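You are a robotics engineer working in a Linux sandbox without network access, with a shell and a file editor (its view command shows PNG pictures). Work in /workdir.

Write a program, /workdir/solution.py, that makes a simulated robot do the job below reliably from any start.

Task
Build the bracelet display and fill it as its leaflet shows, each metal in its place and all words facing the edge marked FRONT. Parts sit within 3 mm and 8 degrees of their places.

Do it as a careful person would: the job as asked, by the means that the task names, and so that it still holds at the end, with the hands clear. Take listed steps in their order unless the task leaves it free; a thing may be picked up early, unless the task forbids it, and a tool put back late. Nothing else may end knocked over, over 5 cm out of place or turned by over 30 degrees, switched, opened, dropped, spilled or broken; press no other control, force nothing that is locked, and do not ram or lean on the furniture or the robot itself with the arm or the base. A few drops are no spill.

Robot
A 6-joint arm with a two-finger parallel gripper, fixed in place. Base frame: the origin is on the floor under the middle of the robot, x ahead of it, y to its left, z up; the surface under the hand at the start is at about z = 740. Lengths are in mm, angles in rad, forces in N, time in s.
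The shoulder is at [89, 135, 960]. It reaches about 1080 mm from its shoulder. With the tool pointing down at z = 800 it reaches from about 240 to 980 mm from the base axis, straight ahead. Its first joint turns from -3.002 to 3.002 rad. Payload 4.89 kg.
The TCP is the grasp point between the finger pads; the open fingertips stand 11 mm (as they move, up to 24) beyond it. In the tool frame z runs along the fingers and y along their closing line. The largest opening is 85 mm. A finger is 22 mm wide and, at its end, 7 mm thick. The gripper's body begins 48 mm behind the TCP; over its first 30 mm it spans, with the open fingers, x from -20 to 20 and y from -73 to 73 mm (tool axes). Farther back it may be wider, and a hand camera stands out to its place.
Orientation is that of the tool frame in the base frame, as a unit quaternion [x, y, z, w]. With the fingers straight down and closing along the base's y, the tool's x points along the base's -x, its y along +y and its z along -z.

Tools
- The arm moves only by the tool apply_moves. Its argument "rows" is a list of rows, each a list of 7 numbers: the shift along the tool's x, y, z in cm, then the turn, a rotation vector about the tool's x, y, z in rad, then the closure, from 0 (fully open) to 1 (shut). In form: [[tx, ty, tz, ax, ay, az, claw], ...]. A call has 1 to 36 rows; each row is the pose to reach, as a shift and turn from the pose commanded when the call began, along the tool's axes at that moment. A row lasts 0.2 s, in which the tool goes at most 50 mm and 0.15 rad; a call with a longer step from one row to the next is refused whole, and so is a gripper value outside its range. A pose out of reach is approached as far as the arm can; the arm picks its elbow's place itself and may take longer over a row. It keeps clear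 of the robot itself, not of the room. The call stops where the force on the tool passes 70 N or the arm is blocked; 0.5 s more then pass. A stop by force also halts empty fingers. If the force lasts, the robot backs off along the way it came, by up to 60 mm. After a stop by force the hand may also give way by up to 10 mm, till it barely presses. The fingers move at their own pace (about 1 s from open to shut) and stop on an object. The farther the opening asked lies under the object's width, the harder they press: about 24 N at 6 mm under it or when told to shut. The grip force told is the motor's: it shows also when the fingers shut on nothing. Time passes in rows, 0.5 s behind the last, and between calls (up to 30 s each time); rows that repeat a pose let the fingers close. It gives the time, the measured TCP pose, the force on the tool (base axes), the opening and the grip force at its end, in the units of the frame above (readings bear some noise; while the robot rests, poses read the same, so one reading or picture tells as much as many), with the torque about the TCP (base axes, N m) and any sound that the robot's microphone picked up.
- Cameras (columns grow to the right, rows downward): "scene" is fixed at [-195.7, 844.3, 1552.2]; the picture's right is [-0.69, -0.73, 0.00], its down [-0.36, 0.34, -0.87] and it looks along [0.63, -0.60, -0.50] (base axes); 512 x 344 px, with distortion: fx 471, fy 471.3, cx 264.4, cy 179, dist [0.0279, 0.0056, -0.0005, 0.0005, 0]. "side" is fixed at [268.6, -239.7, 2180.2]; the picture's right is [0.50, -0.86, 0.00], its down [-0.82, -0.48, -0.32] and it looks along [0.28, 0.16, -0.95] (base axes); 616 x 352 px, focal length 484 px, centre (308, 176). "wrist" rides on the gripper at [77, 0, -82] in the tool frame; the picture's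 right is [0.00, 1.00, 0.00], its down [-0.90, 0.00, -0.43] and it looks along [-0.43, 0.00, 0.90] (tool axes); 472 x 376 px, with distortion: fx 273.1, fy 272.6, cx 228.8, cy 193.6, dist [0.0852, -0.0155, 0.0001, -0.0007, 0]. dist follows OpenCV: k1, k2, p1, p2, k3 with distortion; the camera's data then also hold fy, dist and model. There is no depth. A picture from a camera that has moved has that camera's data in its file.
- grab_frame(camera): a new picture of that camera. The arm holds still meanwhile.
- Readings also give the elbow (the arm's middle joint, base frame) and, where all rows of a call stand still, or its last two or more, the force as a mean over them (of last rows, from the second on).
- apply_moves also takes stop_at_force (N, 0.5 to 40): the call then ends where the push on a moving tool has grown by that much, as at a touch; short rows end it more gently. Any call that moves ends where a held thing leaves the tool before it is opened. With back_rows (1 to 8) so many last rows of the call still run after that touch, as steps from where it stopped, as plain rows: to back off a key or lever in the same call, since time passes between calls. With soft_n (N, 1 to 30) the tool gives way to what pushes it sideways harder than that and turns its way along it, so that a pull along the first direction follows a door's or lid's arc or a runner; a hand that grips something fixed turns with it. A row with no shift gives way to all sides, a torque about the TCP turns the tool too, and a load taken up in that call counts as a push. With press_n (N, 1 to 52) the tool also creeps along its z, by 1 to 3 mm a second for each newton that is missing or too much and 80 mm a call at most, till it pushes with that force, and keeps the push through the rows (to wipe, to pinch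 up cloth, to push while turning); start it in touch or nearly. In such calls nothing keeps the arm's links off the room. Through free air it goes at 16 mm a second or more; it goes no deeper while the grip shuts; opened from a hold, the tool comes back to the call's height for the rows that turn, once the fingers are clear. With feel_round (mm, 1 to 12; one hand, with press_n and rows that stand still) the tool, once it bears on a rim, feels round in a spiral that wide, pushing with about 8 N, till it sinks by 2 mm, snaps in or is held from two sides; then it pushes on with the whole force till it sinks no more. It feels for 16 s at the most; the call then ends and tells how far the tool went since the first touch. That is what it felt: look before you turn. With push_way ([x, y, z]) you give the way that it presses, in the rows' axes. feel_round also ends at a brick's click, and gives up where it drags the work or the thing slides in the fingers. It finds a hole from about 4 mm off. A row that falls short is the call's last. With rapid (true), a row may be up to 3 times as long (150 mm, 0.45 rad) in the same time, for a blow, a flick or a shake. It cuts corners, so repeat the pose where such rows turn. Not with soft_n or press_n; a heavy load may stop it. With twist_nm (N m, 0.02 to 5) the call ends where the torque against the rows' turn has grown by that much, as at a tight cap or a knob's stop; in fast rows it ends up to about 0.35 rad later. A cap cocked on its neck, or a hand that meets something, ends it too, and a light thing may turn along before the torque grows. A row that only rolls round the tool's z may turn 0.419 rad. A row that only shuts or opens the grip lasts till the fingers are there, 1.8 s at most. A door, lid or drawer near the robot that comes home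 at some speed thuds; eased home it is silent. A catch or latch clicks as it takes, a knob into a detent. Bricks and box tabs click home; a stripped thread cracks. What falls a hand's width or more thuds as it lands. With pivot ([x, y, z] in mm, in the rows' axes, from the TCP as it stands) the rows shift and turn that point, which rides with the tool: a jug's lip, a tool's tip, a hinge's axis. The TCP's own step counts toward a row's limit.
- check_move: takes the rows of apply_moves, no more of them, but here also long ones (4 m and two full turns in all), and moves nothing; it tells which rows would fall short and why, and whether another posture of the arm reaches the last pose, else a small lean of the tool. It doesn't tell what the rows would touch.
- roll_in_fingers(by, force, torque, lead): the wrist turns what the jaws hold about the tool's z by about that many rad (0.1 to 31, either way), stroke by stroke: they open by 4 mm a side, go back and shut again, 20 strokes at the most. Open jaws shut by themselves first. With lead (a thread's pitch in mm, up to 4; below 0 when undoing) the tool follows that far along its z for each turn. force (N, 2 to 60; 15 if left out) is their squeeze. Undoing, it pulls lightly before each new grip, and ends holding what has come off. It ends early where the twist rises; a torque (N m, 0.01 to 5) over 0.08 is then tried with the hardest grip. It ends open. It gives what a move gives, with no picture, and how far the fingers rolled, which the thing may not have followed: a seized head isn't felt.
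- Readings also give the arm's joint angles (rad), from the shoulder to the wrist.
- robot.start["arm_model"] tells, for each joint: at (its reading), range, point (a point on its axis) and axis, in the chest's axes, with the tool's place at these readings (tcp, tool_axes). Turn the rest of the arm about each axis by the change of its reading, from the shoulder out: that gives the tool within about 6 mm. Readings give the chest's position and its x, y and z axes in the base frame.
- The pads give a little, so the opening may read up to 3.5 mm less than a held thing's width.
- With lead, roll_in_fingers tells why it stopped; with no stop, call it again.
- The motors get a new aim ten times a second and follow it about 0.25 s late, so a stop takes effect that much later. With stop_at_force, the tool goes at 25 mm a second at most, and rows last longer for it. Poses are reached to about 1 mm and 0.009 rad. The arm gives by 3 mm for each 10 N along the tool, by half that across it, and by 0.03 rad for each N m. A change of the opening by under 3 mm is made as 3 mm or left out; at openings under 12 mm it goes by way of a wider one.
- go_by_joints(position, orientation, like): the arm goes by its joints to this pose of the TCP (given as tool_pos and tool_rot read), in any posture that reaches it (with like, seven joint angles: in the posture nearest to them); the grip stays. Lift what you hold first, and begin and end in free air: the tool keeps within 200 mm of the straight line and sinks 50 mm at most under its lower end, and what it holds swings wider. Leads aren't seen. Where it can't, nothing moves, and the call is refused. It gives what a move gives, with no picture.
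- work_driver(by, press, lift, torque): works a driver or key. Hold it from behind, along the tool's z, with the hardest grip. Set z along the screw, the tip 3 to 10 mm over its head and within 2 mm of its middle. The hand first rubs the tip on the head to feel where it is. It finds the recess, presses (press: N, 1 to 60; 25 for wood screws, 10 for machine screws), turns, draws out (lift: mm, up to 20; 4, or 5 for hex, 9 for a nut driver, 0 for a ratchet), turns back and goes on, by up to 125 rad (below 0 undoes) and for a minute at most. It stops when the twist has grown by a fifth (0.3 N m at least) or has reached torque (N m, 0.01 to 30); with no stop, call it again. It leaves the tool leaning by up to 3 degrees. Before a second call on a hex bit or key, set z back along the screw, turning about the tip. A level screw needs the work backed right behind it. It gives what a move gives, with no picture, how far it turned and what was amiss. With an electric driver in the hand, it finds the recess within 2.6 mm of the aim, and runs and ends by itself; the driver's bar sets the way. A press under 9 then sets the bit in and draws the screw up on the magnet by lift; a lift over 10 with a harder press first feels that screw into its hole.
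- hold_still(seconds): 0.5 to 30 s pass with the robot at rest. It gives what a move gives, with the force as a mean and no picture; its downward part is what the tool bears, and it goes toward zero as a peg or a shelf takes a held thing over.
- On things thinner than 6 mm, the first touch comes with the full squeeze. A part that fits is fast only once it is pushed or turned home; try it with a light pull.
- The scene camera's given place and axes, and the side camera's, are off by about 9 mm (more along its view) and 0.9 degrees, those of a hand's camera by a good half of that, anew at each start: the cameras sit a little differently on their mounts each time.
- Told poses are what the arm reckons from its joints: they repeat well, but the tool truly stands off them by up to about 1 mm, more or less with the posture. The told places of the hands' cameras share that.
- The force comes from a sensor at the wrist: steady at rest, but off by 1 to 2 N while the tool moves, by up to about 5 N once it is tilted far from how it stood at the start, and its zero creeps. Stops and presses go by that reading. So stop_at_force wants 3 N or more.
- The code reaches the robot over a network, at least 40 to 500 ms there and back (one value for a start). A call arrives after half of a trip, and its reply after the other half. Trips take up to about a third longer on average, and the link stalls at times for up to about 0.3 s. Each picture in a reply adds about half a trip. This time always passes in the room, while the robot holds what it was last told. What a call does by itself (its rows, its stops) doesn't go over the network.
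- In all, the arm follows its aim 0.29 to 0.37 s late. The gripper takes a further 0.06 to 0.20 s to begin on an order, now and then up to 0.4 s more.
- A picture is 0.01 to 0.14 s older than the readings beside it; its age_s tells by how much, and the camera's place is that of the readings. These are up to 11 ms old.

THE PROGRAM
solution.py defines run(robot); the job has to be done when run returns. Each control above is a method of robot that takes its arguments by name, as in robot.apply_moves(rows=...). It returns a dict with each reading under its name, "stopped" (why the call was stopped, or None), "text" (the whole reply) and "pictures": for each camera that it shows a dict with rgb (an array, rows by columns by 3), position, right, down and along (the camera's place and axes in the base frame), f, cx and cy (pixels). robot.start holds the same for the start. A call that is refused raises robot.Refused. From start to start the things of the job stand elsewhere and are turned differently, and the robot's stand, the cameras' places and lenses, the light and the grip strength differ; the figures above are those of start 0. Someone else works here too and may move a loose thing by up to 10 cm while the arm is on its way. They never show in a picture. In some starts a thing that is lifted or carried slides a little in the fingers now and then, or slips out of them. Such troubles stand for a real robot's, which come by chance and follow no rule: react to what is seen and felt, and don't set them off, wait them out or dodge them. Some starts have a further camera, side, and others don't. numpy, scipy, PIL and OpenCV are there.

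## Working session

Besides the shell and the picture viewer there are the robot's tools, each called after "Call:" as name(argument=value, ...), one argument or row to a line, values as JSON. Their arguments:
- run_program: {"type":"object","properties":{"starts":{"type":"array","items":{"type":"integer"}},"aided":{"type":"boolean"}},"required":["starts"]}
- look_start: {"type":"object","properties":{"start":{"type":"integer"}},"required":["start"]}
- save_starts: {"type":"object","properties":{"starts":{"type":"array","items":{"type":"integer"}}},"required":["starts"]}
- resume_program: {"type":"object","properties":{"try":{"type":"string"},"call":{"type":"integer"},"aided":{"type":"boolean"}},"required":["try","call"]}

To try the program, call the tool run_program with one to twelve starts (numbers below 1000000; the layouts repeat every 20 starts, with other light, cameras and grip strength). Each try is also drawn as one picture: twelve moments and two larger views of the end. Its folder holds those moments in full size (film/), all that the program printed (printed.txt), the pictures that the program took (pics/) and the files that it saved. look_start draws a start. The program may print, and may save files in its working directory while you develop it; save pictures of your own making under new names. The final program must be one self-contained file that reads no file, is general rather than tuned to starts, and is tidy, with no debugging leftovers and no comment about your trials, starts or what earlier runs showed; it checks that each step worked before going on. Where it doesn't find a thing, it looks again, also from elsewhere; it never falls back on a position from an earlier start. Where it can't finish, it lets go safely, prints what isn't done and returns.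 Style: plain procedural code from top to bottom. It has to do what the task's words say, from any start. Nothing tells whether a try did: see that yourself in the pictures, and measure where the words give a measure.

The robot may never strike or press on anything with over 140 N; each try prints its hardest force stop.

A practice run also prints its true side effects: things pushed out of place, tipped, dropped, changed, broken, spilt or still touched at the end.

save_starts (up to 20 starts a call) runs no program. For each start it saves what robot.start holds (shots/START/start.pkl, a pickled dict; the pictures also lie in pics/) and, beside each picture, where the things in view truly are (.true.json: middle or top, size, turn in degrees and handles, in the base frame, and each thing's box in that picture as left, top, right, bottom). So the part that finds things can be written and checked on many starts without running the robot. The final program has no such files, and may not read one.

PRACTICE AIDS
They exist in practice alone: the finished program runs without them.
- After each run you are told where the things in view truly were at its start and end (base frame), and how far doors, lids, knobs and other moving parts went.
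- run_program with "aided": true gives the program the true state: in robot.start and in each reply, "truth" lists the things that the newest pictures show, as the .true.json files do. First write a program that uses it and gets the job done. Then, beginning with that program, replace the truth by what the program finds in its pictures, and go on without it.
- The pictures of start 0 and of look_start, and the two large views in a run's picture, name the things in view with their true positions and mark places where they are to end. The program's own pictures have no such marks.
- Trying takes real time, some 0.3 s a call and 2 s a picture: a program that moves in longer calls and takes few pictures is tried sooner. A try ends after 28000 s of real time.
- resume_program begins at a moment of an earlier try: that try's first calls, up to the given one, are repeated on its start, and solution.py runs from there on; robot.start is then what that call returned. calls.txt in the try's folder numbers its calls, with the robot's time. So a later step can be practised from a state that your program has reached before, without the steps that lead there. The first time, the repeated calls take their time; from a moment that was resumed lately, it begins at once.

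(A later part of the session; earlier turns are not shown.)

```bash
cd /workdir/dev; cat s7_handle.py
```

```text
# ---------------------------------------------------------------- choosing a grasp

def grasps(holds, depths):
    """Hand poses in a part's frame, leaning every way about the closing line.

    A hold is a pose between the pads, with y along the closing line, the part's width there and a cost;
    a depth tells how far the fingertips reach past that point, and a cost.
    """
    return [{"hand": hold @ pose(pitch=pitch) @ pose(z=fingertip(width) - depth), "width": width, "cost": cost + more}
            for hold, width, cost in holds for depth, more in depths for pitch in np.arange(-180, 180, 7.5)]


def oval_holds(a, b, z, slants):
    """Holds across an oval, for slants from its short axis with their costs."""
    holds = []
    for slant, cost in slants:
        width = 2 * np.hypot(a * np.sin(np.radians(slant)), b * np.cos(np.radians(slant)))
        holds += [(pose(0, 0, z, turn + side * slant), width, cost)
                  for side in ((1, -1) if slant % 90 else (1,)) for turn in (0, 180)]
    return holds


GRASPS = {
    "side": grasps([(pose(0, 22, 53, 90), 10, 0), (pose(0, 22, 53, -90), 10, 5)], ((17, 0), (9, 1.5)))
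    + grasps([(pose(0, 74.5, 88, yaw), 26, 8) for yaw in (0, 180)], ((4, 0), (-2.5, 0.5), (-5.5, 1), (-9, 3)))
    + grasps([(pose(0, y, z, roll=roll), width, cost) for roll in (90, -90)
              for y, z, width, cost in ((-3, 24.6, 75.2, 7), (-27, 6.5, 38.9, 7), (-57.5, 16.8, 33.6, 9))],
             ((4, 0), (1, 2))),
    "step": grasps([(pose(x, 0, 4.5, yaw), 54, abs(x) / 12) for x in (0, -34, 34, -68, 68) for yaw in (0, 180)],
                   ((11, 0), (3.5, 1.5), (1.5, 3)))
    + grasps([(pose(x, 0, 4.5, yaw), 54, 12) for x in (-98, 98) for yaw in (0, 180)], ((8, 0), (2, 2)))
    + grasps([(pose(0, y, 12.5, yaw), 16.2, 9 + abs(y) / 3) for y in (0, -7, 7) for yaw in (90, -90)],
             ((2.2, 0), (-2, 3))),
    "sign": grasps([(pose(x, 0, z, yaw), 4, abs(x) / 10 + (z < 22))
                    for x, z, yaw in product((0, -45, 45), (33, 11), (0, 180))], ((19, 0), (7, 1.5), (-2, 4)))
    + grasps([(pose(x, 0, 22.1, roll=roll), 44.2, abs(x) / 10) for x in (0, -35, 35, -70, 70) for roll in (90, -90)],
             ((8, 0), (4, 1), (1.4, 2))),
    "former": grasps(oval_holds(27.4, 20.1, 13, ((0, 0), (30, 2.5), (55, 4), (90, 3))), ((10, 0), (4, 1), (-3, 3))),
    "cuff": grasps(oval_holds(30.7, 23.2, 7.5, ((60, 0), (54, 0.75), (48, 1.5), (72, 0), (90, 0))),
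                   ((5, 0), (2, 1.5), (-1.5, 3), (-5, 5)))}


def room_at(hand, width, points):
    """The room that the hand has round a grasp; far below zero where the arm can't take the pose."""
    over = hand @ pose(z=35)
    if (abs(roll_of(hand)) > ROLL_LIMIT - 5 or tilt_of(hand) > 62
            or max(stretch(hand), stretch(over), cramp(hand), cramp(over)) > -3):
        return -100.0
    return min(room_round(hand, hand_boxes(width + 7), points, 3.0), arm_room(hand, points) - 6,
               wall_room(hand, width) - 6, wall_room(over, width) - 6)


def steadied(T):
    """A part's pose as the jaws will set it: without a slight tilt, or, upside down, without rocking on its pegs."""
    if tilt_of(T) > 158:
        return levelled(T @ pose(roll=180)) @ pose(roll=180)
    return levelled(T) if tilt_of(T) < 3.5 else T


def best_grasp(part, targets, at=None):
    """The best grasp both for picking a part, where it is or at another pose, and for placing it at one of the targets.

    It comes with that target and with a merit, which is under -100 where the hand has no room.
    """
    T, points = steadied(part["pose"] if at is None else at), obstacles(part)
    options, best, aloft = [], {"merit": -999.0, "room": -100.0}, pose(z=2 * TABLE)
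    for grasp in GRASPS[part["kind"]]:
        lean = tilt_of(T @ grasp["hand"])
        if lean < 62:
            failures = sum(np.allclose(grasp["hand"][:3, :3], other[:3, :3], atol=0.2) for other in part["failed"])
            for target in targets:
                tilt = tilt_of(target @ grasp["hand"])
                if tilt < 62:
                    awkwardness = lean / 12 + tilt / 5 + (max(lean, tilt) / 42) ** 4
                    options.append((grasp["cost"] + 3 * failures + awkwardness, grasp, target))
    for cost, grasp, target in sorted(options, key=lambda option: option[0]):
        if 5 - cost <= best["merit"]:
            break
        hand, width = grasp["hand"], grasp["width"]
        if room_round(aloft @ hand, hand_boxes(width + 7), transform(aloft, SHAPES[part["kind"]]["points"])) < 1:
            continue
        room = room_at(T @ hand, width, points)
        room = min(room, room_at(target @ hand, width, points) + 0.5) if room > -100 else room
        merit = min(room, 5) - 100 * (room < 0.7) - cost
        if merit > best["merit"]:
            best = {**grasp, "target": target, "merit": merit, "room": room}
    return best


# ---------------------------------------------------------------- picking

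# How far a part goes down from first meeting its carrier until it is home.
ENTRY = {"side": 13, "step": 8, "sign": 18, "former": 7, "cuff": 26}
# How a held part may have moved, in the hand's frame: hardly, by sliding, or by sliding and tipping.
FIRM = leeway(0.05, 0.5, 0.05, 0.05, 0.05, 0.3)
SLID = leeway(3, 0.5, 4, 0.05, 0.05, 0.3)
TIPPED = leeway(3, 0.5, 4, 0.1, 6, 0.3)
# By how much a slip has to agree better to be believed.
DOUBT = {"side": 0.1, "step": 0.12, "sign": 0.05, "former": 0.05, "cuff": 0.05}


def sight(robot, hand, kind, height):
    """Two views from the sides of the place under a hand pose, with the hand turned as it is there."""
    near = {"side": -10, "step": -50, "sign": -50}.get(kind, 35)
    return [view_from(robot, raised(hand @ pose(x, y, height), 15)) for x, y in ((near, -45), (75, 40))]


def hover_height(kind, grasp):
    """How far the hand has to go back from a grasp to have its fingertips clear of the part."""
    points = transform(inverse(grasp["hand"]), SHAPES[kind]["points"])
    return points[np.abs(points[:, 0]) < 25, 2].max() + fingertip(grasp["width"]) + 12


def twisted_holds():
    """Poses in the hand, near the last one, at which an oval that has turned between the pads fills the opening."""
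    kind = state["held"]["kind"]
    middle, holds = pose(*middle_of(kind, state["in_hand"])), []
    for yaw in range(-90, 91, 4):
        T = middle @ pose(yaw=yaw) @ inverse(middle) @ state["in_hand"]
        across = transform(T, SHAPES[kind]["points"])[:, 1]
        misfit = abs(np.ptp(across) - state["opening"]) + abs(yaw) / 40
        holds.append((misfit, shifted(T, y=-(across.max() + across.min()) / 2)))
    return [pose(x, 0, z, pitch=pitch) @ T for _, T in sorted(holds, key=lambda pair: pair[0])[:4]
            for x, z, pitch in product(range(-12, 13, 4), (0, -5), (-12, 0, 12))]


def check_hold(robot):
    """Looks how the held part sits in the fingers now, compared with how it was gripped.

    The sign, when held by its faces, is seen edge-on, which shows no slip.
    """
    view, kind = look(robot), state["held"]["kind"]
    doubt = DOUBT[kind] if state["width"] > 6 else 1.0
    view.update(told=inverse(state["hand"]) @ view["told"], tool=UPRIGHT, held=[])
    oval, pads = leeway(0, 0, 0, 2, 0, 4) * (kind in ("former", "cuff")), pose(z=10 - fingertip(state["opening"]))
    if oval.any() and abs(state["opening"] - state["width"]) > 1:
        state["gripped"], _ = fit(kind, [view], [(twisted_holds(), TIPPED + oval / 2)], (), pads)
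        state["width"] = state["opening"]
        show(f"  twisted {_:.2f}", inverse(pads) @ state["gripped"] @ inverse(state["in_hand"]) @ pads)
    gripped = state["gripped"]
    shifts = [pose(x, 0, z) @ gripped
              for x, z in ((0, 4), (0, 0), (0, -4), (0, -9), (0, -14), (0, -19), (4, 0), (-4, 0))]
    tips = [pads @ pose(z=z, pitch=pitch) @ inverse(pads) @ gripped
            for z in (0, -6) for pitch in (-24, -14, -6, 0, 6, 14, 24)]
    T, score = fit(kind, [view], [([gripped], FIRM + oval), (shifts, SLID + oval)], (), pads, doubt)
    tipped, better = fit(kind, [view], [([state["in_hand"], *tips], TIPPED + oval)], (), pads)
    believed = better > score + doubt * (1 + apart(tipped, state["in_hand"])[1] / 15)
    state["in_hand"] = tipped if believed else T
    show(f"  hold {better if believed else score:.2f} {state['opening']}", inverse(pads) @ state["in_hand"] @ inverse(gripped) @ pads)


def is_covered(part):
    """Whether a step of the display hangs over a part."""
    own = transform(part["pose"], SHAPES[part["kind"]]["points"])
    return any(cdist(own[:, :2], transform(step["pose"], SHAPES["step"]["points"])[:, :2]).min() < 6
               for step in display() if step["kind"] == "step" and step["pose"][2, 3] > own[:, 2].max() - 3)


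def draw_out(robot, part):
    """Draws the held part out from under a step, towards the side from which the hand came."""
    plinth = display()[0]["pose"]
    way = plinth[:3, 1] * np.sign(transform(inverse(plinth) @ state["hand"], [0, 0, 200])[1] - 22.5)
    for rise in (4, 1, 1, 1, 0, 0, 0, 0):
        goal = shifted(state["hand"], *10 * way[:2], rise)
        if not (state["held"] and is_covered(part) and creep(robot, goal, 2.0, 10)):
            break


def lift(robot, part):
    """Lifts the part that the fingers have shut on; tells whether it stays in the hand."""
    gripped = inverse(state["hand"]) @ steadied(part["pose"])
    state.update(held=part, gripped=gripped, in_hand=gripped, width=state["opening"])
    part["handled"] = True
    check_hold(robot)
    state["gripped"] = state["in_hand"]
    draw_out(robot, part)
    creep(robot, shifted(state["hand"], z=28 + ENTRY[part["kind"]] * (part["kind"] in ("side", "sign"))), 2.5, 20)
    if state["held"]:
        check_hold(robot)
    return state["held"] is part


def pick(robot, part, targets):
    """Takes a part in a way that suits one of these targets and lifts it; tells whether it is in the hand."""
    kind, metal, expected, grasp = part["kind"], part["metal"], part["pose"], best_grasp(part, targets)
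    views = sight(robot, steadied(expected) @ grasp["hand"], kind, hover_height(kind, grasp) + 10)
    if not refit(part, views):
        part["fallen"] = part["handled"]
        return False
    if kind == "cuff":
        name_metals([part], views)
    elif part["handled"]:
        tell_way_up(part, views)
    grasp = best_grasp(part, targets)
    show(f"  grasp merit {grasp['merit']:.1f} room {grasp['room']:.1f} w {grasp.get('width', 0):.0f}", grasp.get("hand"))
    if part["metal"] != metal or apart(expected, part["pose"])[1] > 90 or grasp["room"] < 0:
        return False
    width, hover = grasp["width"], hover_height(kind, grasp)
    grip(robot, width + (14 if width < 30 else 8))
    views.append(view_from(robot, steadied(part["pose"]) @ grasp["hand"] @ pose(z=hover)))
    if agreement(kind, views[-1:], part["pose"], hiding(part)) < 0.15 or not refit(part, views):
        return False
    hand = steadied(part["pose"]) @ grasp["hand"]
    if settle(robot, hand @ pose(z=hover - 8)) and (creep(robot, hand, 2.5, 5) or apart(state["hand"], hand)[0] < 2):
        grip(robot, 0)
        if abs(state["opening"] - width) < 1.3:
            return lift(robot, part)
    show(f"  missed: opening {state['opening']} for {width:.1f}, {state['stopped']}", state["hand"], hand)
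    part["failed"].append(grasp["hand"])
    grip(robot, max(state["opening"], width + 10))
    move(robot, hand @ pose(z=hover), 10)
    return False


# ---------------------------------------------------------------- placing

# Offsets along and across the hand at which a part is tried again where it lands on a rim.
PROBES = [(0, 0), (1.2, 0), (-1.2, 0), (0, 1.1), (0, -1.1), (2.4, 0), (-2.4, 0), (0, 2.2), (0, -2.2), (0, 0)]


def alike(kind, T):
    """The poses that are the same to look at for a part of this kind."""
    return [T, T @ pose(yaw=180)] if kind in ("step", "former") else [T]


def place_of(job):
    return levelled(display()[0]["pose"]) @ job["place"]


def seats_of(job):
    """Where a part may go: by where the parts that carry it really are, and within its play towards its place."""
    seat, carriers = place_of(job), [other["part"] for other in job["on"]]
    if len(carriers) == 2:
        left, right = (transform(part["pose"], job["place"][:3, 3] - [0, 0, PLINTH_HEIGHT]) for part in carriers)
        seat = pose(*(left + right) / 2, bearing(right - left))
    elif carriers:
        T = min(alike(carriers[0]["kind"], levelled(carriers[0]["pose"])), key=lambda T: apart(T, seat)[1])
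        seat = T @ inverse(job["on"][0]["place"]) @ job["place"]
    return alike(job["kind"], shifted(seat, *(place_of(job) - seat)[:3, 3] * [0.35, 0.35, 1]))


def sight_seat(robot, job, hand):
    """Measures the display and a job's carriers, with the hand turned as it will be there."""
    views = sight(robot, hand, job["kind"], ENTRY[job["kind"]] + 25)
    if not follow_display(views) and find_display(robot):
        return
    for carrier in job["on"]:
        if in_sight(carrier["part"], views):
            refit(carrier["part"], views)


def best_target(targets):
    """The target that suits the way the part is held, and the room that the hand has there."""
    points = obstacles()
    hands = [target @ inverse(state["in_hand"]) for target in targets]
    rooms = [room_at(hand, state["width"], points) for hand in hands]
    best = np.argmax([min(room, 5) - abs(roll_of(hand)) / 500 - tilt_of(hand) / 20 for room, hand in zip(rooms, hands)])
    return targets[best], rooms[best]


def stops_on_way(start, target):
    """Poses low over the table that bring a part in from FRONT; from behind they lead round the robot's side."""
    plinth, table = levelled(display()[0]["pose"]), state["table"]
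    ends = transform(inverse(plinth), [start[:3, 3], target[:3, 3]])
    stops = [(transform(plinth, [x, min(y, -150), 38]), target) for x, y, _ in ends]
    if ends[0, 1] > max(abs(ends[0, 0]), 120):
        corners = transform(inverse(table), [start[:3, 3], stops[1][0]])
        stops[:1] = [(transform(table, [-215, y, 38]), steadied(start)) for _, y, _ in corners]
    return [shifted(T, *(place - T[:3, 3])) for place, T in stops]


def carry(robot, target):
    """Takes the held part to a pose, and looks how it is held; tells whether it got there.

    What goes high up on the display is kept low for as long as may be.
    """
    part = state["held"]
    if part["kind"] in ("step", "former", "cuff") and np.hypot(*(target - part["pose"])[:2, 3]) > 110:
        for stop in stops_on_way(part["pose"], target):
            if not travel(robot, raised(stop @ inverse(state["in_hand"]), 20)):
                return False
        check_hold(robot)
    if not travel(robot, target @ inverse(state["in_hand"])):
        return False
    check_hold(robot)
    return True


def touch_down(robot, aim, entry, depth):
    """Feels the way down to a hand pose, and up to `depth` beyond it; tells whether the part met something."""
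    if not settle(robot, shifted(aim, z=entry + 22)):
        return False
    if creep(robot, shifted(aim, z=entry + 4), 2.0, 4) and settle(robot, shifted(aim, z=entry + 4)):
        creep(robot, shifted(aim, z=-depth), 1.0, 4)
    return bool(state["held"] and state["stopped"])


def lower(robot, target, entry, offsets, rims):
    """Lowers the held part onto a target, trying these offsets while it lands on a rim; tells whether it is down.

    It is down where the touch comes as low as the grip suggests, just where the picture of the hold
    suggests, or well below an earlier touch. `rims` collects the heights of those.
    """
    for x, y in offsets:
        if not state["held"] or not carry(robot, shifted(target, z=entry + 22)):
            return False
        hand = target @ inverse(state["in_hand"])
        if room_at(hand, state["width"], obstacles()) < -1:
            return False
        slide = (hand @ state["gripped"])[2, 3] - target[2, 3]
        aim = shifted(hand, *levelled(hand)[:3, :3] @ [x, y, 0])
        touched = touch_down(robot, aim, entry, 8 + max(slide, 0))
        show(f"  down {x} {y} {touched} slide {slide:.1f}", state["hand"], hand)
        reached = state["hand"][2, 3]
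        height, allowed = reached - hand[2, 3], max(entry / 2, 3.5)
        if touched and (height + slide < allowed or abs(height) < 2.5 or reached < max(rims) - 0.7 * entry - 1):
            return True
        rims.append(reached if touched else 0)
        if state["held"]:
            move(robot, shifted(aim, z=entry + 22), 8)
    return False


def insert(robot, job):
    """Brings the held part into its place; tells whether it went home."""
    rims = [0]
    for offsets in ([(0, 0), (0, 0)], PROBES):
        target, room = best_target(seats_of(job))
        if room < -1:
            return False
        if offsets is PROBES:
            sight_seat(robot, job, shifted(target, z=15) @ inverse(state["in_hand"]))
        if lower(robot, best_target(seats_of(job))[0], ENTRY[job["kind"]], offsets, rims):
            return True
        if not state["held"]:
            return False
    return False


def release(robot, back=45):
    """Lets go and draws the hand back."""
    state["held"] = None
    grip(robot, state["opening"] + 8)
    move(robot, state["hand"] @ pose(z=back), 8)


def free_spot(length, width):
    """The middle of a bare patch of the table between the display and the robot, with room round it."""
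    frame, points = state["table"] @ pose(-220, yaw=90), obstacles()
    ground = patch((-length / 2, length / 2), (-width / 2, width / 2), 0, 10)
    box = np.array([[[-length / 2, -width / 2, -99], [length / 2, width / 2, 0]]])

    def merit(T):
        bare = np.nan_to_num(measure_at(state["front_views"], transform(T, ground), bareness)) > 0.3
        room = room_round(shifted(T, z=60), box, points, 9)
        return bare.mean() + min(room, 10) / 10 + room / 200 - apart(frame, T)[0] / 2000
    return max((frame @ pose(*place) for place in patch((-200, 200), (-60, 60), 0, 20)), key=merit)


def leaning_on_rim(T):
    """The pose into which the sign sinks when it is set on end into a slot of the tray at pose T."""
    foot, top = sorted(transform(T, [[-120, 0, 22], [120, 0, 22]]), key=lambda end: end[2])
    slot = pose(*foot, bearing(top - foot))
    return slot @ pose(pitch=12) @ inverse(slot) @ T


def resting_places(part):
    """Poses in which to put a part down meanwhile: upright, so that it can be set upright, and anyhow.

    The sign goes on the tray: into its holders, on end into a slot, or flat on the rails.
    """
    kind = part["kind"]
    if kind == "sign":
        tray = parts_of("tray")[0]["pose"]
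        in_holders = [tray @ pose(0, 35, 12) @ turn for turn in SIGN_TURNS]
        on_rails = [tray @ pose(0, -92, 20, roll=-90) @ turn for turn in SIGN_TURNS]
        upright, anyhow = in_holders[:2], in_holders[2:] + on_rails
        on_end = [tray @ pose(0, y + 2 * way, 10, roll=15 * way) @ pose(22.1, 0, 128, pitch=-90) @ turn
                  for y, way, turn in product(TRAY_SLOT_Y, (1, -1), SIGN_TURNS)]
        return [upright, [T for T in on_end if best_grasp(part, upright, leaning_on_rim(T))["merit"] > -13], anyhow]
    spot = free_spot(*{"side": (230, 190), "step": (400, 90)}.get(kind, (110, 100)))
    spots = [spot @ pose(yaw=turn) for turn in ((0, 180) if kind == "step" else range(0, 360, 45))]
    rests = [shifted(rest, *-middle_of(kind, rest)[:2]) for rest in RESTS[kind]]
    upright, anyhow = [T @ rests[0] for T in spots], [T @ rest for T in spots for rest in rests[1:]]
    return [upright, [T for T in anyhow if best_grasp(part, upright, T)["merit"] > -100], anyhow]


def lay_flat(robot):
    """Lowers a step that stands on one end along the arc about that end; it swivels between the pads meanwhile."""
    start, pads = state["hand"], pose(z=10 - fingertip(state["opening"]))
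    foot = min(transform(state["held"]["pose"], [[-128, 0, 0], [128, 0, 0]]), key=lambda end: end[2])
    arm = (start @ pads)[:3, 3] - foot
    length, rise = np.linalg.norm(arm), np.degrees(np.arctan2(arm[2], np.hypot(*arm[:2])))
    poses = []
    for share in np.linspace(0, 1, 37)[1:]:
        place = (pose(*foot, bearing(arm), -3.5 - (rise - 3.5) * (1 - share)) @ pose(length))[:3, 3]
        hand = between(start, levelled(start), share)
        poses.append(shifted(hand, *(place - (hand @ pads)[:3, 3])))
    send(robot, poses, stop_at_force=25)
    if state["held"]:
        state["held"]["pose"] = state["held"]["last_held"] = pose(*foot[:2], TABLE, bearing(arm)) @ pose(128)


def put_down(robot, places):
    """Puts the held part down in the first of the lists of poses that the hand has room for, or else as it is."""
    part = state["held"]
    entry = 14 if part["kind"] == "sign" else 0
    for targets in filter(None, places):
        target, room = best_target(targets)
        if room > -1 and lower(robot, target, entry, PROBES if entry else PROBES[:2], [0]):
            break
        if not state["held"]:
            return
    else:
        travel(robot, raised(shifted(state["hand"], *(places[0][0][:2, 3] - state["hand"][:2, 3])), 25))
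        for _ in range(5):
            if not creep(robot, shifted(state["hand"], z=-60), 2.0, 4):
                break
    on_end = state["held"] and abs(part["pose"][2, 0]) > 0.8
    if on_end and part["kind"] == "step":
        lay_flat(robot)
    if on_end and part["kind"] == "sign":
        creep(robot, leaning_on_rim(part["pose"]) @ inverse(state["in_hand"]), 1.5, 8)
    if state["held"]:
        release(robot, 90 if on_end else 45)


# ---------------------------------------------------------------- the job

def leaflet():
    """The leaflet's steps in their order: each part's kind, metal and place, and the steps that carry it."""
    def job(name, kind, place, on=(), metal=None):
        return {"name": name, "kind": kind, "place": place, "on": on, "metal": metal, "part": None, "attempts": 0}
    sides = [job(f"{name} side", "side", pose(x, 0.4, PLINTH_HEIGHT))
             for name, x in (("left", -SIDE_X), ("right", SIDE_X))]
    steps = [job(f"{name} step", "step", pose(0, y, z), sides)
             for name, y, z in (("lower", -57.5, 44), ("upper", 22.5, 80))]
    formers = [job(f"{name} former of the {step['name']}", "former", step["place"] @ pose(x, 0, STEP_THICKNESS), [step])
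               for step in steps for name, x in zip(("left", "middle", "right"), PEG_X)]
    cuffs = [job(f"{metal} cuff on the {former['name']}", "cuff", former["place"], [former], metal)
             for former, metal in zip(formers, ("aluminium", "brass", "copper", "copper", "aluminium", "brass"))]
    cuffs.sort(key=lambda cuff: cuff["metal"])
    return [*reversed(sides), *steps, *formers, *cuffs, job("sign", "sign", pose(0, 74.6, 115), sides)]


def is_done(job):
    return job["part"] is not None


def sits_within(job, part, distance, angle):
    """Whether a part is this near to a job's place."""
    kind, T = job["kind"], part["pose"]
    return any(np.linalg.norm(middle_of(kind, T) - middle_of(kind, place)) < distance and apart(T, place)[1] < angle
               for place in alike(kind, place_of(job)))


def next_part(job):
    """The loose part to take for a job: one that has been moved before, else the one that is easiest to take."""
    parts = [part for part in parts_of(job["kind"]) if not part["placed"] and part["metal"] == job["metal"]]
    return max(parts, key=lambda part: (part["handled"], best_grasp(part, seats_of(job))["merit"]), default=None)


def turn_over(robot, part):
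    """Moves a part that can't go into its place directly to where it can be taken better.

    Where the hand has no way to take it, it is sought anew.
    """
    if part["kind"] == "sign":
        follow_tray(views_near(robot, transform(parts_of("tray")[0]["pose"], [0, 60, 0]), "tray", 40))
    else:
        look_in_front(robot)
    places = resting_places(part)
    for i, targets in enumerate(places):
        if best_grasp(part, targets)["merit"] > -100:
            if pick(robot, part, targets):
                put_down(robot, places[i:])
            return
    part.update(fallen=part["handled"], last_held=part["pose"])


def judge(robot, job, part, hand):
    """Looks closely how a part sits, and ticks the job off if it sits well."""
    views, T = sight(robot, hand, job["kind"], 50), part["pose"]
    if not follow_display(views):
        find_display(robot)
    if tilt_of(T) < 12:
        seated = pose(*T[:2, 3], place_of(job)[2, 3], yaw_of(T))
        part["pose"], _ = fit(job["kind"], views, [([seated], SEATED), ([T], LOOSE)], hiding(part))
    part["placed"] = True
    found = refit(part, views)
    if found and job["attempts"] > 1:
        if job["kind"] in ("cuff", "sign"):
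            read_words(robot, part)
        else:
            tell_way_up(part, views)
    part["placed"] = found and sits_within(job, part, *((2.3, 5.5) if job["attempts"] < 4 else (3, 8)))
    job["part"] = part if part["placed"] else None
    show(f"  placed {part['placed']}", part["pose"], place_of(job))


def place_part(robot, job, part):
    """Picks a part, puts it in its place and looks how it sits."""
    if job["kind"] in ("cuff", "sign") and part["handled"] and not sits_within(job, part, 4, 10):
        read_words(robot, part)
    grasp = best_grasp(part, seats_of(job))
    if "hand" in grasp and sits_within(job, part, 4, 10):
        judge(robot, job, part, grasp["target"] @ grasp["hand"])
    if is_done(job):
        return
    if grasp["merit"] < -100 or tilt_of(part["pose"]) > 30:
        turn_over(robot, part)
        return
    sight_seat(robot, job, grasp["target"] @ grasp["hand"])
    if best_grasp(part, seats_of(job))["merit"] < -100 or not pick(robot, part, seats_of(job)):
        return
    if insert(robot, job):
        hand = state["hand"]
        release(robot)
        judge(robot, job, part, hand)
    elif state["held"]:
        put_down(robot, resting_places(part))


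def review(jobs, views):
    """Takes back the steps whose parts aren't in their places any more; a part that carries others is in its place."""
    for job in reversed(jobs):
        carries = any(is_done(other) and any(job is carrier for carrier in other["on"]) for other in jobs)
        part = job["part"]
        if part and not carries and in_sight(part, views):
            if not (refit(part, views) and sits_within(job, part, 3, 8)):
                part["placed"], job["part"] = False, None
            show(f"  final {job['name']} {part['placed']}", part["pose"], place_of(job))


def work_on(robot, job):
    """Makes one attempt at a step of the leaflet. A part that is missing, or can't be taken at all, is sought anew."""
    job["attempts"] += 1
    part = next_part(job)
    if part is None or (job["attempts"] % 4 == 0 and not part["handled"]):
        state["parts"] = all_but(part)
        survey(robot, SURVEY_SHIFTS[job["attempts"] % 3])
        job["attempts"] += 1
        return
    show(f"== {job['name']}", part["pose"])
    place_part(robot, job, part)
    if not is_done(job) and not part["fallen"]:
        grip(robot, 85)
        look_round(robot, part)


def inspect(robot, jobs):
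    """Looks over the whole display."""
    grip(robot, 85)
    views = views_round(robot, display()[0]["pose"][:3, 3] + [0, 0, 50], [
        (0, -60, 0, 240, 0), (-60, 0, 0, 230, 15), (0, 60, 0, 240, 0), (40, 0, 0, 270, 0)])
    if follow_display(views) or find_display(robot):
        review(jobs, views)


def build(robot, jobs):
    """Works through the leaflet in its order, going back to any step that has come undone."""
    while True:
        fallen = [part for part in state["parts"] if part["fallen"]]
        for part in fallen:
            hunt(robot, part)
        if fallen or all(map(is_done, jobs)):
            inspect(robot, jobs)
        job = next((job for job in jobs if not is_done(job)), None)
        if job is None or job["attempts"] >= 15:
            return
        work_on(robot, job)


def run(robot):
    note(robot.start)
    first = make_view(robot.start["pictures"]["wrist"])
    state["tool_in_camera"] = inverse(first["told"]) @ state["hand"] @ UPRIGHT
    jobs = leaflet()
    if find_plinth(robot):
        find_surroundings(robot)
        look_in_front(robot)
        for shift in SURVEY_SHIFTS:
            if any(len(parts_of(job["kind"])) < COUNT[job["kind"]] for job in jobs):
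                survey(robot, shift)
        build(robot, jobs)
    missing = [job["name"] for job in jobs if not is_done(job)]
    print("Not done: " + "; ".join(missing) if missing else "The display is built and filled.")
```

```bash
cd /workdir/dev; cat s0_head.py; cat build.sh mk.py hook.py; cat chk38.py t_et.py; cat ed.py
```

```text
"""Builds the bracelet display and fills it as its leaflet shows.

The parts are found by fitting their known shapes to the edges in the wrist camera's pictures.
Lengths are in mm and angles in degrees unless a name says otherwise; poses are 4 x 4 matrices.
The display's frame is the plinth's: x to the right as seen from FRONT, y to the back, z up.
"""
from collections import Counter
from itertools import product

import cv2
import numpy as np
from scipy.optimize import least_squares, linear_sum_assignment
from scipy.spatial.distance import cdist
from scipy.spatial.transform import Rotation

TABLE = 740.0
BOARD_HEIGHT = 8.0
PLINTH_HEIGHT = 18.0
STEP_THICKNESS = 9.0
SIDE_X = 113.0
PEG_X = (-68.0, 0.0, 68.0)
TRAY_SLOT_Y = (82.0, 124.0)

# What is known of the robot and of the things on the table.
state = {"mount": np.eye(4), "wall": None, "leaflet": np.zeros((1, 3)), "parts": [], "held": None, "claw": 0.0}

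#!/bin/bash
# usage: build.sh [extra files]; without any, the show(...) lines are stripped
cd /workdir/dev
cat s0_head.py s1_pose.py s2_shape.py s3_vision.py s4_fit.py s5_move.py s6_find.py s7_handle.py "$@" > ../solution.py
[ $# = 0 ] && sed -i '/^ *show(/d' ../solution.py
python3 -m py_compile ../solution.py && rm -rf ../__pycache__ && wc -l ../solution.py
# mk.py [DROPS-literal] [run call]... : dev build with forced drops and/or resume snapshots (chosen by nearest hand pose)
from t_hunt import *
import subprocess
a=sys.argv[1:]; s=''
def snap(r,c):
    run=glob.glob('/workdir/runs/'+r)[0]; st,jobs=pickle.loads(pickle.load(open(run+'/snaps.pkl','rb'))[int(c)])
    sg=[p for p in st['parts'] if p['kind']=='sign']
    if sg and 'words' not in sg[0]:
        L=views_of(G,run.replace('027','026'),range(14,22)); k=next(i for i,e in enumerate(L) if any(p['kind']=='sign' for p in e['state']['parts'])); state.update(L[k]['state'])
        sg[0]['words']=strokes_of(sign_words(L[k-3:k],parts_of('sign')[0]['pose']))
    return pickle.dumps((st,jobs))
if a and a[0].startswith('{'): s+=f'DROPS={a.pop(0)}\n'
if a and a[0].startswith('['): s+=f'ONLY={a.pop(0)}\n'
if a: s+="RESUME=["+",".join(f"({c},{snap(r,c)!r})" for r,c in zip(a[::2],a[1::2]))+"]\n"
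open('/workdir/dev/extra.py','w').write(s); subprocess.run(['/workdir/dev/build.sh','hook.py','extra.py'])

# ---- dev hook
import pickle, time as _time, sys as _sys
_LOG=[]; _look=look; _run=run; _SN={}; _J=[None]; DROPS={}; RESUME=None; ONLY=None; _leaflet=leaflet
def _flush(last=False):
    k=(len(_LOG)-1)//50
    if _LOG and (last or len(_LOG)%50==0):
        pickle.dump(_LOG[50*k:],open(f'log{k:02d}.pkl','wb'))
        for i in range(50*k,len(_LOG)): _LOG[i]=None
def look(robot):
    v=_look(robot); e={k:x for k,x in v.items() if k not in ('image','held','interest')}; e['rgb']=robot._pic['rgb']; e['truth']=robot._truth
    f=_sys._getframe(1); e['by']=f.f_code.co_name+'<'+f.f_back.f_code.co_name
    e['state']=pickle.loads(pickle.dumps(state)); e['n']=robot._n; _LOG.append(e)
    e['i']=len(_LOG)-1; _flush()
    return v
class _R:
    def __init__(s,r): s._r=r; s.start=r.start; s.Refused=r.Refused; s._n=0; s._truth=None; s._calls=open('trace.txt','w')
    def __getattr__(s,n):
        def f(**k):
            o=getattr(s._r,n)(**k); s._n+=1
            if n=='grab_frame' and k['camera']=='wrist': s._pic=o['pictures'][k['camera']]; s._truth=o.get('truth'); print(s._n,'look',len(_LOG),file=s._calls)
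            elif 'tool_pos' in o:
                fr=_sys._getframe(1); names=[]
                while fr and len(names)<4:
                    if fr.f_code.co_name not in ('<genexpr>','follow','send','_send','<listcomp>'): names.append(fr.f_code.co_name)
                    fr=fr.f_back
                print(s._n,'<'.join(names),len(k.get('rows',[])),k.get('stop_at_force',''),o['time'],o['tool_pos'],o['force'],o['grip_width'],o['finger_force'],(o['stopped'] or '')[:50],o.get('sound') or o.get('sounds') or '',file=s._calls)
                if o['stopped'] and 'as much as was asked' not in o['stopped']: show('STOP '+'<'.join(names)+' '+o['stopped'][:70])
            s._calls.flush()
            return o
        return f
_build=build; _work_on=work_on; _hunt=hunt; _travel=travel; _follow=follow
def build(robot,jobs): _J[0]=jobs; _build(robot,jobs)
def _snap(robot): _SN[robot._n]=pickle.dumps((state,_J[0])); show(f'snap {robot._n}')
def work_on(robot,job): _snap(robot); state['_job']=job['name']; _work_on(robot,job)
def hunt(robot,part): _snap(robot); _hunt(robot,part); _truths(robot,part)
def _truths(robot,part):
    t=robot._truth; t=t.get('things',t) if isinstance(t,dict) else t
    key={'side':'side','step':'step','sign':'sign','former':'former','cuff':'wide cuff'}[part['kind']]
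    c=[x for x in t or [] if isinstance(x,dict) and key in x.get('name','')]
    m=middle_of(part['kind'],part['pose'])
    if c:
        x=min(c,key=lambda x:np.linalg.norm(np.array(x['centre'])-m)); show(f"  truth near {np.round(m)}: "+str({k:v for k,v in x.items() if k in ('centre','yaw','tilt')})[:160])
_send=send; _carry=carry; _D={'t':None}; _rng=np.random.default_rng(0)
def carry(robot,target):
    job=[j for j in _J[0] if j['name']==state['_job']][0]; n=[j['name'] for j in _leaflet()].index(job['name']); _D['t']=None
    if DROPS.get(n) and np.linalg.norm((target-place_of(job))[:2,3])<8 and np.linalg.norm((target-state['held']['pose'])[:2,3])>60:
        lo,hi=DROPS.pop(n); _D['t']=(target,_rng.uniform(lo,hi))
    r=_carry(robot,target); _D['t']=None; return r
def send(robot,poses,**o):
    part=state['held']
    if part and _D['t']:
        target,dist=_D['t']; d=[np.linalg.norm((T@state['in_hand']-target)[:2,3]) for T in poses]
        k=next((i for i,x in enumerate(d) if x<=dist+.5),None)
        if k is not None:
            _D['t']=None; back=inverse(state['hand']@UPRIGHT); c=float(np.clip(1-(state['opening']+8)/85.3,0,1))
            k=max(k-1,0); P=list(poses[:k+3]); P+=[P[-1]]*2; P=P[:36]
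            rows=[[*map(float,s[:3]/10),*map(float,s[3:]),state['claw'] if i<k else c] for i,s in enumerate(to_step(back@T@UPRIGHT) for T in P)]
            note(robot.apply_moves(rows=rows)); part['pose']=part['last_held']=state['hand']@state['in_hand']
            state['claw']=c; state['held']=None; part['fallen']=True; _send(robot,[state['hand']]*3)
            show(f'TEST drop {part["kind"]} {dist:.0f} d',part['pose'],place_of([j for j in _J[0] if j['name']==state['_job']][0])); return False
    return _send(robot,poses,**o)
def leaflet(): return [j for i,j in enumerate(_leaflet()) if not ONLY or i in ONLY]
def run(robot):
    global _rng
    t=_time.process_time(); R=_R(robot); _p=robot.start.get('pictures',{}).get('wrist'); _rng=np.random.default_rng(int(np.asarray(_p['rgb']).sum()) if _p else int(abs(sum(robot.start['tool_pos']))*10))
    try:
        if RESUME:
            RS=min(RESUME,key=lambda r:np.linalg.norm(pickle.loads(r[1])[0]['hand'][:3,3]-robot.start['tool_pos'])); st,jobs=pickle.loads(RS[1]); state.update(st); [p.setdefault('last_held',p['pose']) for p in state['parts']]; R._n=RS[0]; build(R,jobs); print('left',[j['name'] for j in jobs if not is_done(j)][:1])
        else: _run(R)
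    finally:
        _flush(len(_LOG)%50>0); pickle.dump(_SN,open('snaps.pkl','wb')); pickle.dump(state,open('state.pkl','wb')); print('cpu',round(_time.process_time()-t))
_dbg=open('dbg.txt','w')
def show(name, T=None, ref=None):
    if T is None: print(f"[{len(_LOG)-1}]",name,file=_dbg); return
    if ref is not None:
        D=inverse(ref)@T
        if abs(yaw_of(D))>150: D=D@pose(yaw=180)
        T=D; name+=' d'
    import warnings; warnings.simplefilter('ignore')
    e=Rotation.from_matrix(T[:3,:3]).as_euler('ZYX',degrees=True)
    print(f"[{len(_LOG)-1}]",name,'%.1f %.1f %.1f | %.1f %.1f %.1f'%(*T[:3,3],*e),file=_dbg); _dbg.flush()
_print=print
def print(*a,**k):
    if 'file' in k: return _print(*a,**k)
    _print(*a,file=_dbg); _dbg.flush()
    _print(*a[:1] if len(str(a))<150 else [str(a[0])[:120]],*a[1:])
import numpy as np
D={20:"P 667 -17 749 -169;S 778 4 809 -170;F 605 -52 842 -169;A 723 54 800 -169;S 556 -38 809 -169;F 672 -39 842 -169;B 656 42 800 -169;F 724 52 806 11;F 590 27 806 11;T 672 -39 828 -169;F 657 40 806 -169;C 738 -24 836 -170;T 657 40 792 -169;F 739 -26 842 -169;A 671 -37 836 -169;B 604 -49 836 -168",
62:"P 680 -121 749 82;S 695 -9 809 82;F 728 -195 806 83;A 730 -196 800 85;S 665 -233 809 82;F 746 -60 806 83;B 669 -50 836 82;F 657 -117 842 82;F 666 -50 842 82;T 657 -117 828 -98;F 649 -185 842 -97;C 651 -185 836 81;T 737 -128 792 82;F 737 -128 806 -98;A 660 -118 836 82;B 740 -128 800 83",
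63:"P 538 424 749 21;S 644 466 809 22;F 560 371 806 -159;A 498 346 800 22;S 433 384 809 22;F 497 347 806 -159;B 561 370 800 21;F 594 471 842 -158;F 531 446 842 22;T 531 446 828 -159;F 468 421 842 -159;C 625 394 800 21;T 560 371 792 -159;F 624 396 806 -158;A 532 444 836 22;B 595 469 836 22",
64:"P 422 489 749 -43;S 506 412 809 -43;F 438 505 842 138;A 332 490 800 -41;S 339 565 809 -43;F 387 551 842 138;B 381 445 800 -42;F 488 459 842 139;F 434 400 806 -43;T 438 505 828 -43;F 333 492 806 138;C 432 399 800 -45;T 383 446 792 137;F 383 446 806 138;A 436 503 836 -42;B 486 458 836 -40",
65:"P 481 475 749 -43;S 399 552 809 -43;F 496 491 842 137;A 495 490 836 -43;S 564 398 809 -43;F 442 433 806 137;B 545 445 836 -41;F 492 387 806 137;F 392 480 806 137;T 496 492 828 137;F 546 446 842 -43;C 444 537 836 -44;T 442 433 792 137;F 446 538 842 137;A 392 478 800 -43;B 440 432 800 -43",
67:"P 441 469 749 -44;S 523 391 809 -44;F 353 475 806 137;A 351 473 800 -42;S 360 547 809 -44;F 451 380 806 136;B 401 426 800 -45;F 506 439 842 -45;F 407 533 842 -44;T 457 486 828 136;F 457 486 842 -44;C 405 531 836 -44;T 402 428 792 136;F 402 428 806 135;A 456 485 836 -44;B 504 437 836 -45",
68:"P 488 459 749 -45;S 568 380 809 -45;F 496 371 806 -45;A 501 473 836 -45;S 408 539 809 -45;F 456 524 842 136;B 446 417 800 -46;F 504 475 842 135;F 552 427 842 -45;T 504 475 828 135;F 447 418 806 135;C 495 369 800 -43;T 447 419 792 135;F 399 467 806 135;A 397 466 800 -45;B 550 425 836 -45",
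69:"P 522 498 749 -52;S 592 409 809 -52;F 539 512 842 129;A 435 514 800 -51;S 453 587 809 -52;F 477 463 806 129;B 580 457 836 -53;F 435 516 806 -52;F 582 458 842 -53;T 540 512 828 128;F 498 565 842 -52;C 517 408 800 -52;T 477 462 792 128;F 519 409 806 129;A 537 510 836 -51;B 475 462 800 -53",
70:"P 470 432 749 -42;S 553 356 809 -43;F 430 391 806 137;A 378 435 800 -41;S 387 509 809 -43;F 534 404 842 137;B 429 389 800 -43;F 484 450 842 137;F 480 345 806 -43;T 484 450 828 -43;F 434 496 842 -43;C 433 496 836 -46;T 430 391 792 137;F 380 437 806 137;A 483 448 836 -43;B 533 402 836 -42",
71:"P 575 361 749 43;S 659 437 809 43;F 559 377 842 -138;A 561 375 836 43;S 492 284 809 43;F 664 365 806 -137;B 611 422 836 42;F 510 331 842 -137;F 610 423 842 44;T 560 377 828 -137;F 614 319 806 43;C 665 364 800 43;T 614 319 792 -137;F 564 273 806 -137;A 566 272 800 43;B 616 317 800 43",
72:"P 522 420 749 -35;S 614 355 809 -36;F 489 373 806 145;A 431 411 800 -35;S 430 486 809 -35;F 433 412 806 144;B 487 372 800 -35;F 590 400 842 -35;F 479 478 842 144;T 535 439 828 145;F 544 334 806 145;C 477 476 836 -36;T 489 373 792 145;F 535 439 842 -35;A 533 437 836 -34;B 589 398 836 -36",
78:"P 512 -489 749 122;S 452 -393 809 122;F 530 -559 842 123;A 600 -514 800 123;S 573 -585 809 122;F 598 -515 806 123;B 563 -457 800 122;F 562 -458 806 123;F 493 -502 842 122;T 493 -501 828 122;F 457 -444 842 122;C 527 -400 800 124;T 561 -458 792 122;F 525 -401 806 122;A 495 -501 836 122;B 459 -443 836 122"}
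lo,up,g=-57.5,22.5,-1.85  # a cuff's box middle lies ahead of its oval's centre, because of the gap
W={'S':[(-113,0,809),(113,0,809)],'T':[(0,lo,792),(0,up,828)],'F':[(x,y,z) for x in(-68,0,68) for y,z in((lo,806),(up,842))],
'A':[(-68,lo+g,800),(0,up+g,836)],'B':[(0,lo+g,800),(68,up+g,836)],'C':[(68,lo+g,800),(-68,up+g,836)]}
for s,t in D.items():
    R=[(x.split()[0],np.array(x.split()[1:],float)) for x in t.split(';')]; P=R[0][1]; a=np.radians(P[3]); M=np.array([[np.cos(a),np.sin(a)],[-np.sin(a),np.cos(a)]]); o=[]
    for k,v in R[1:]:
        q=np.r_[M@(v[:2]-P[:2]),v[2]]; m=180 if k in 'FT' else 360; w=min(W[k],key=lambda w:np.linalg.norm(q-w))
        o.append((np.linalg.norm(q-w),abs((v[3]-P[3]+m/2)%m-m/2),k,(q-w).round(1)))
    b=max(o,key=lambda x:x[0]); print(s,'max %.1f mm'%b[0],b[2],b[3],'max %.0f deg'%max(x[1] for x in o),'steps',[x[3][:2] for x in o if x[2]=='T'])
from t_hunt import *
import re,warnings; warnings.simplefilter('ignore')
ok=[]
for run in sorted(glob.glob('/workdir/runs/03[67]*')):
    job=''; ev=[]
    for l in open(run+'/dbg.txt'):
        if '==' in l: job=l
        if ' down ' in l and 'cuff' in job:
            n=[float(x) for x in re.findall(r'-?\d+\.\d+',l)]; ev.append((int(l[1:].split(']')[0]),n[-4],re.sub(r' -?\d.*','',job.split('== ')[1].strip()).replace('cuff on the ','').replace('former of the ','')))
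    tr=open(run+'/trace.txt').read().splitlines(); L=views_of(G,run,[])
    for i,h,job in ev:
        if not L[i] or not L[i+1]: continue
        k=next(k for k,l in enumerate(tr) if l.endswith(f'look {i}')); l=[l for l in tr[k:k+12] if 'creep<touch_down' in l][:2][-1]
        pos,F=[np.array(eval(x)) for x in re.findall(r'\[[^\]]*\]',l)[:2]]; state.update(L[i]['state']); hand=L[i]['tool']@UPRIGHT; hand[:3,3]=pos
        C=hand@state['in_hand']; f=min(parts_of('former'),key=lambda p:np.linalg.norm((p['pose']-C)[:2,3])); P=levelled(display()[0]['pose'])
        if not f['placed'] or np.linalg.norm((f['pose']-C)[:2,3])>8: continue
        d=P[:3,:3].T@(C-f['pose'])[:3,3]; FF=P[:3,:3].T@F; room=room_round(hand,hand_boxes(state['opening']),obstacles(f))
        if h>4: print(run[-2:],i,job[:26].ljust(26),'h %.1f'%h,'off',d[:2].round(1),'yaw %.0f'%((yaw_of(C)-yaw_of(f['pose'])+90)%180-90),'F',FF.round(0),'hand %.0f'%wrap(yaw_of(hand)-yaw_of(P)),'room %.1f'%room,'open',state['opening'])
        else: ok.append((*d[:2],*FF,room))
print(len(ok)); print(np.percentile(ok,[2,50,98],axis=0).round(1))
def sub(f,a,b,n=1):
    f='/workdir/dev/'+f; s=open(f).read(); assert a in s,(f,a); open(f,'w').write(s.replace(a,b,n))
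def cut(f,a,b,new):
    f='/workdir/dev/'+f; s=open(f).read(); i=s.index(a); j=s.index(b,i) if b else len(s); open(f,'w').write(s[:i]+new+s[j:])
```

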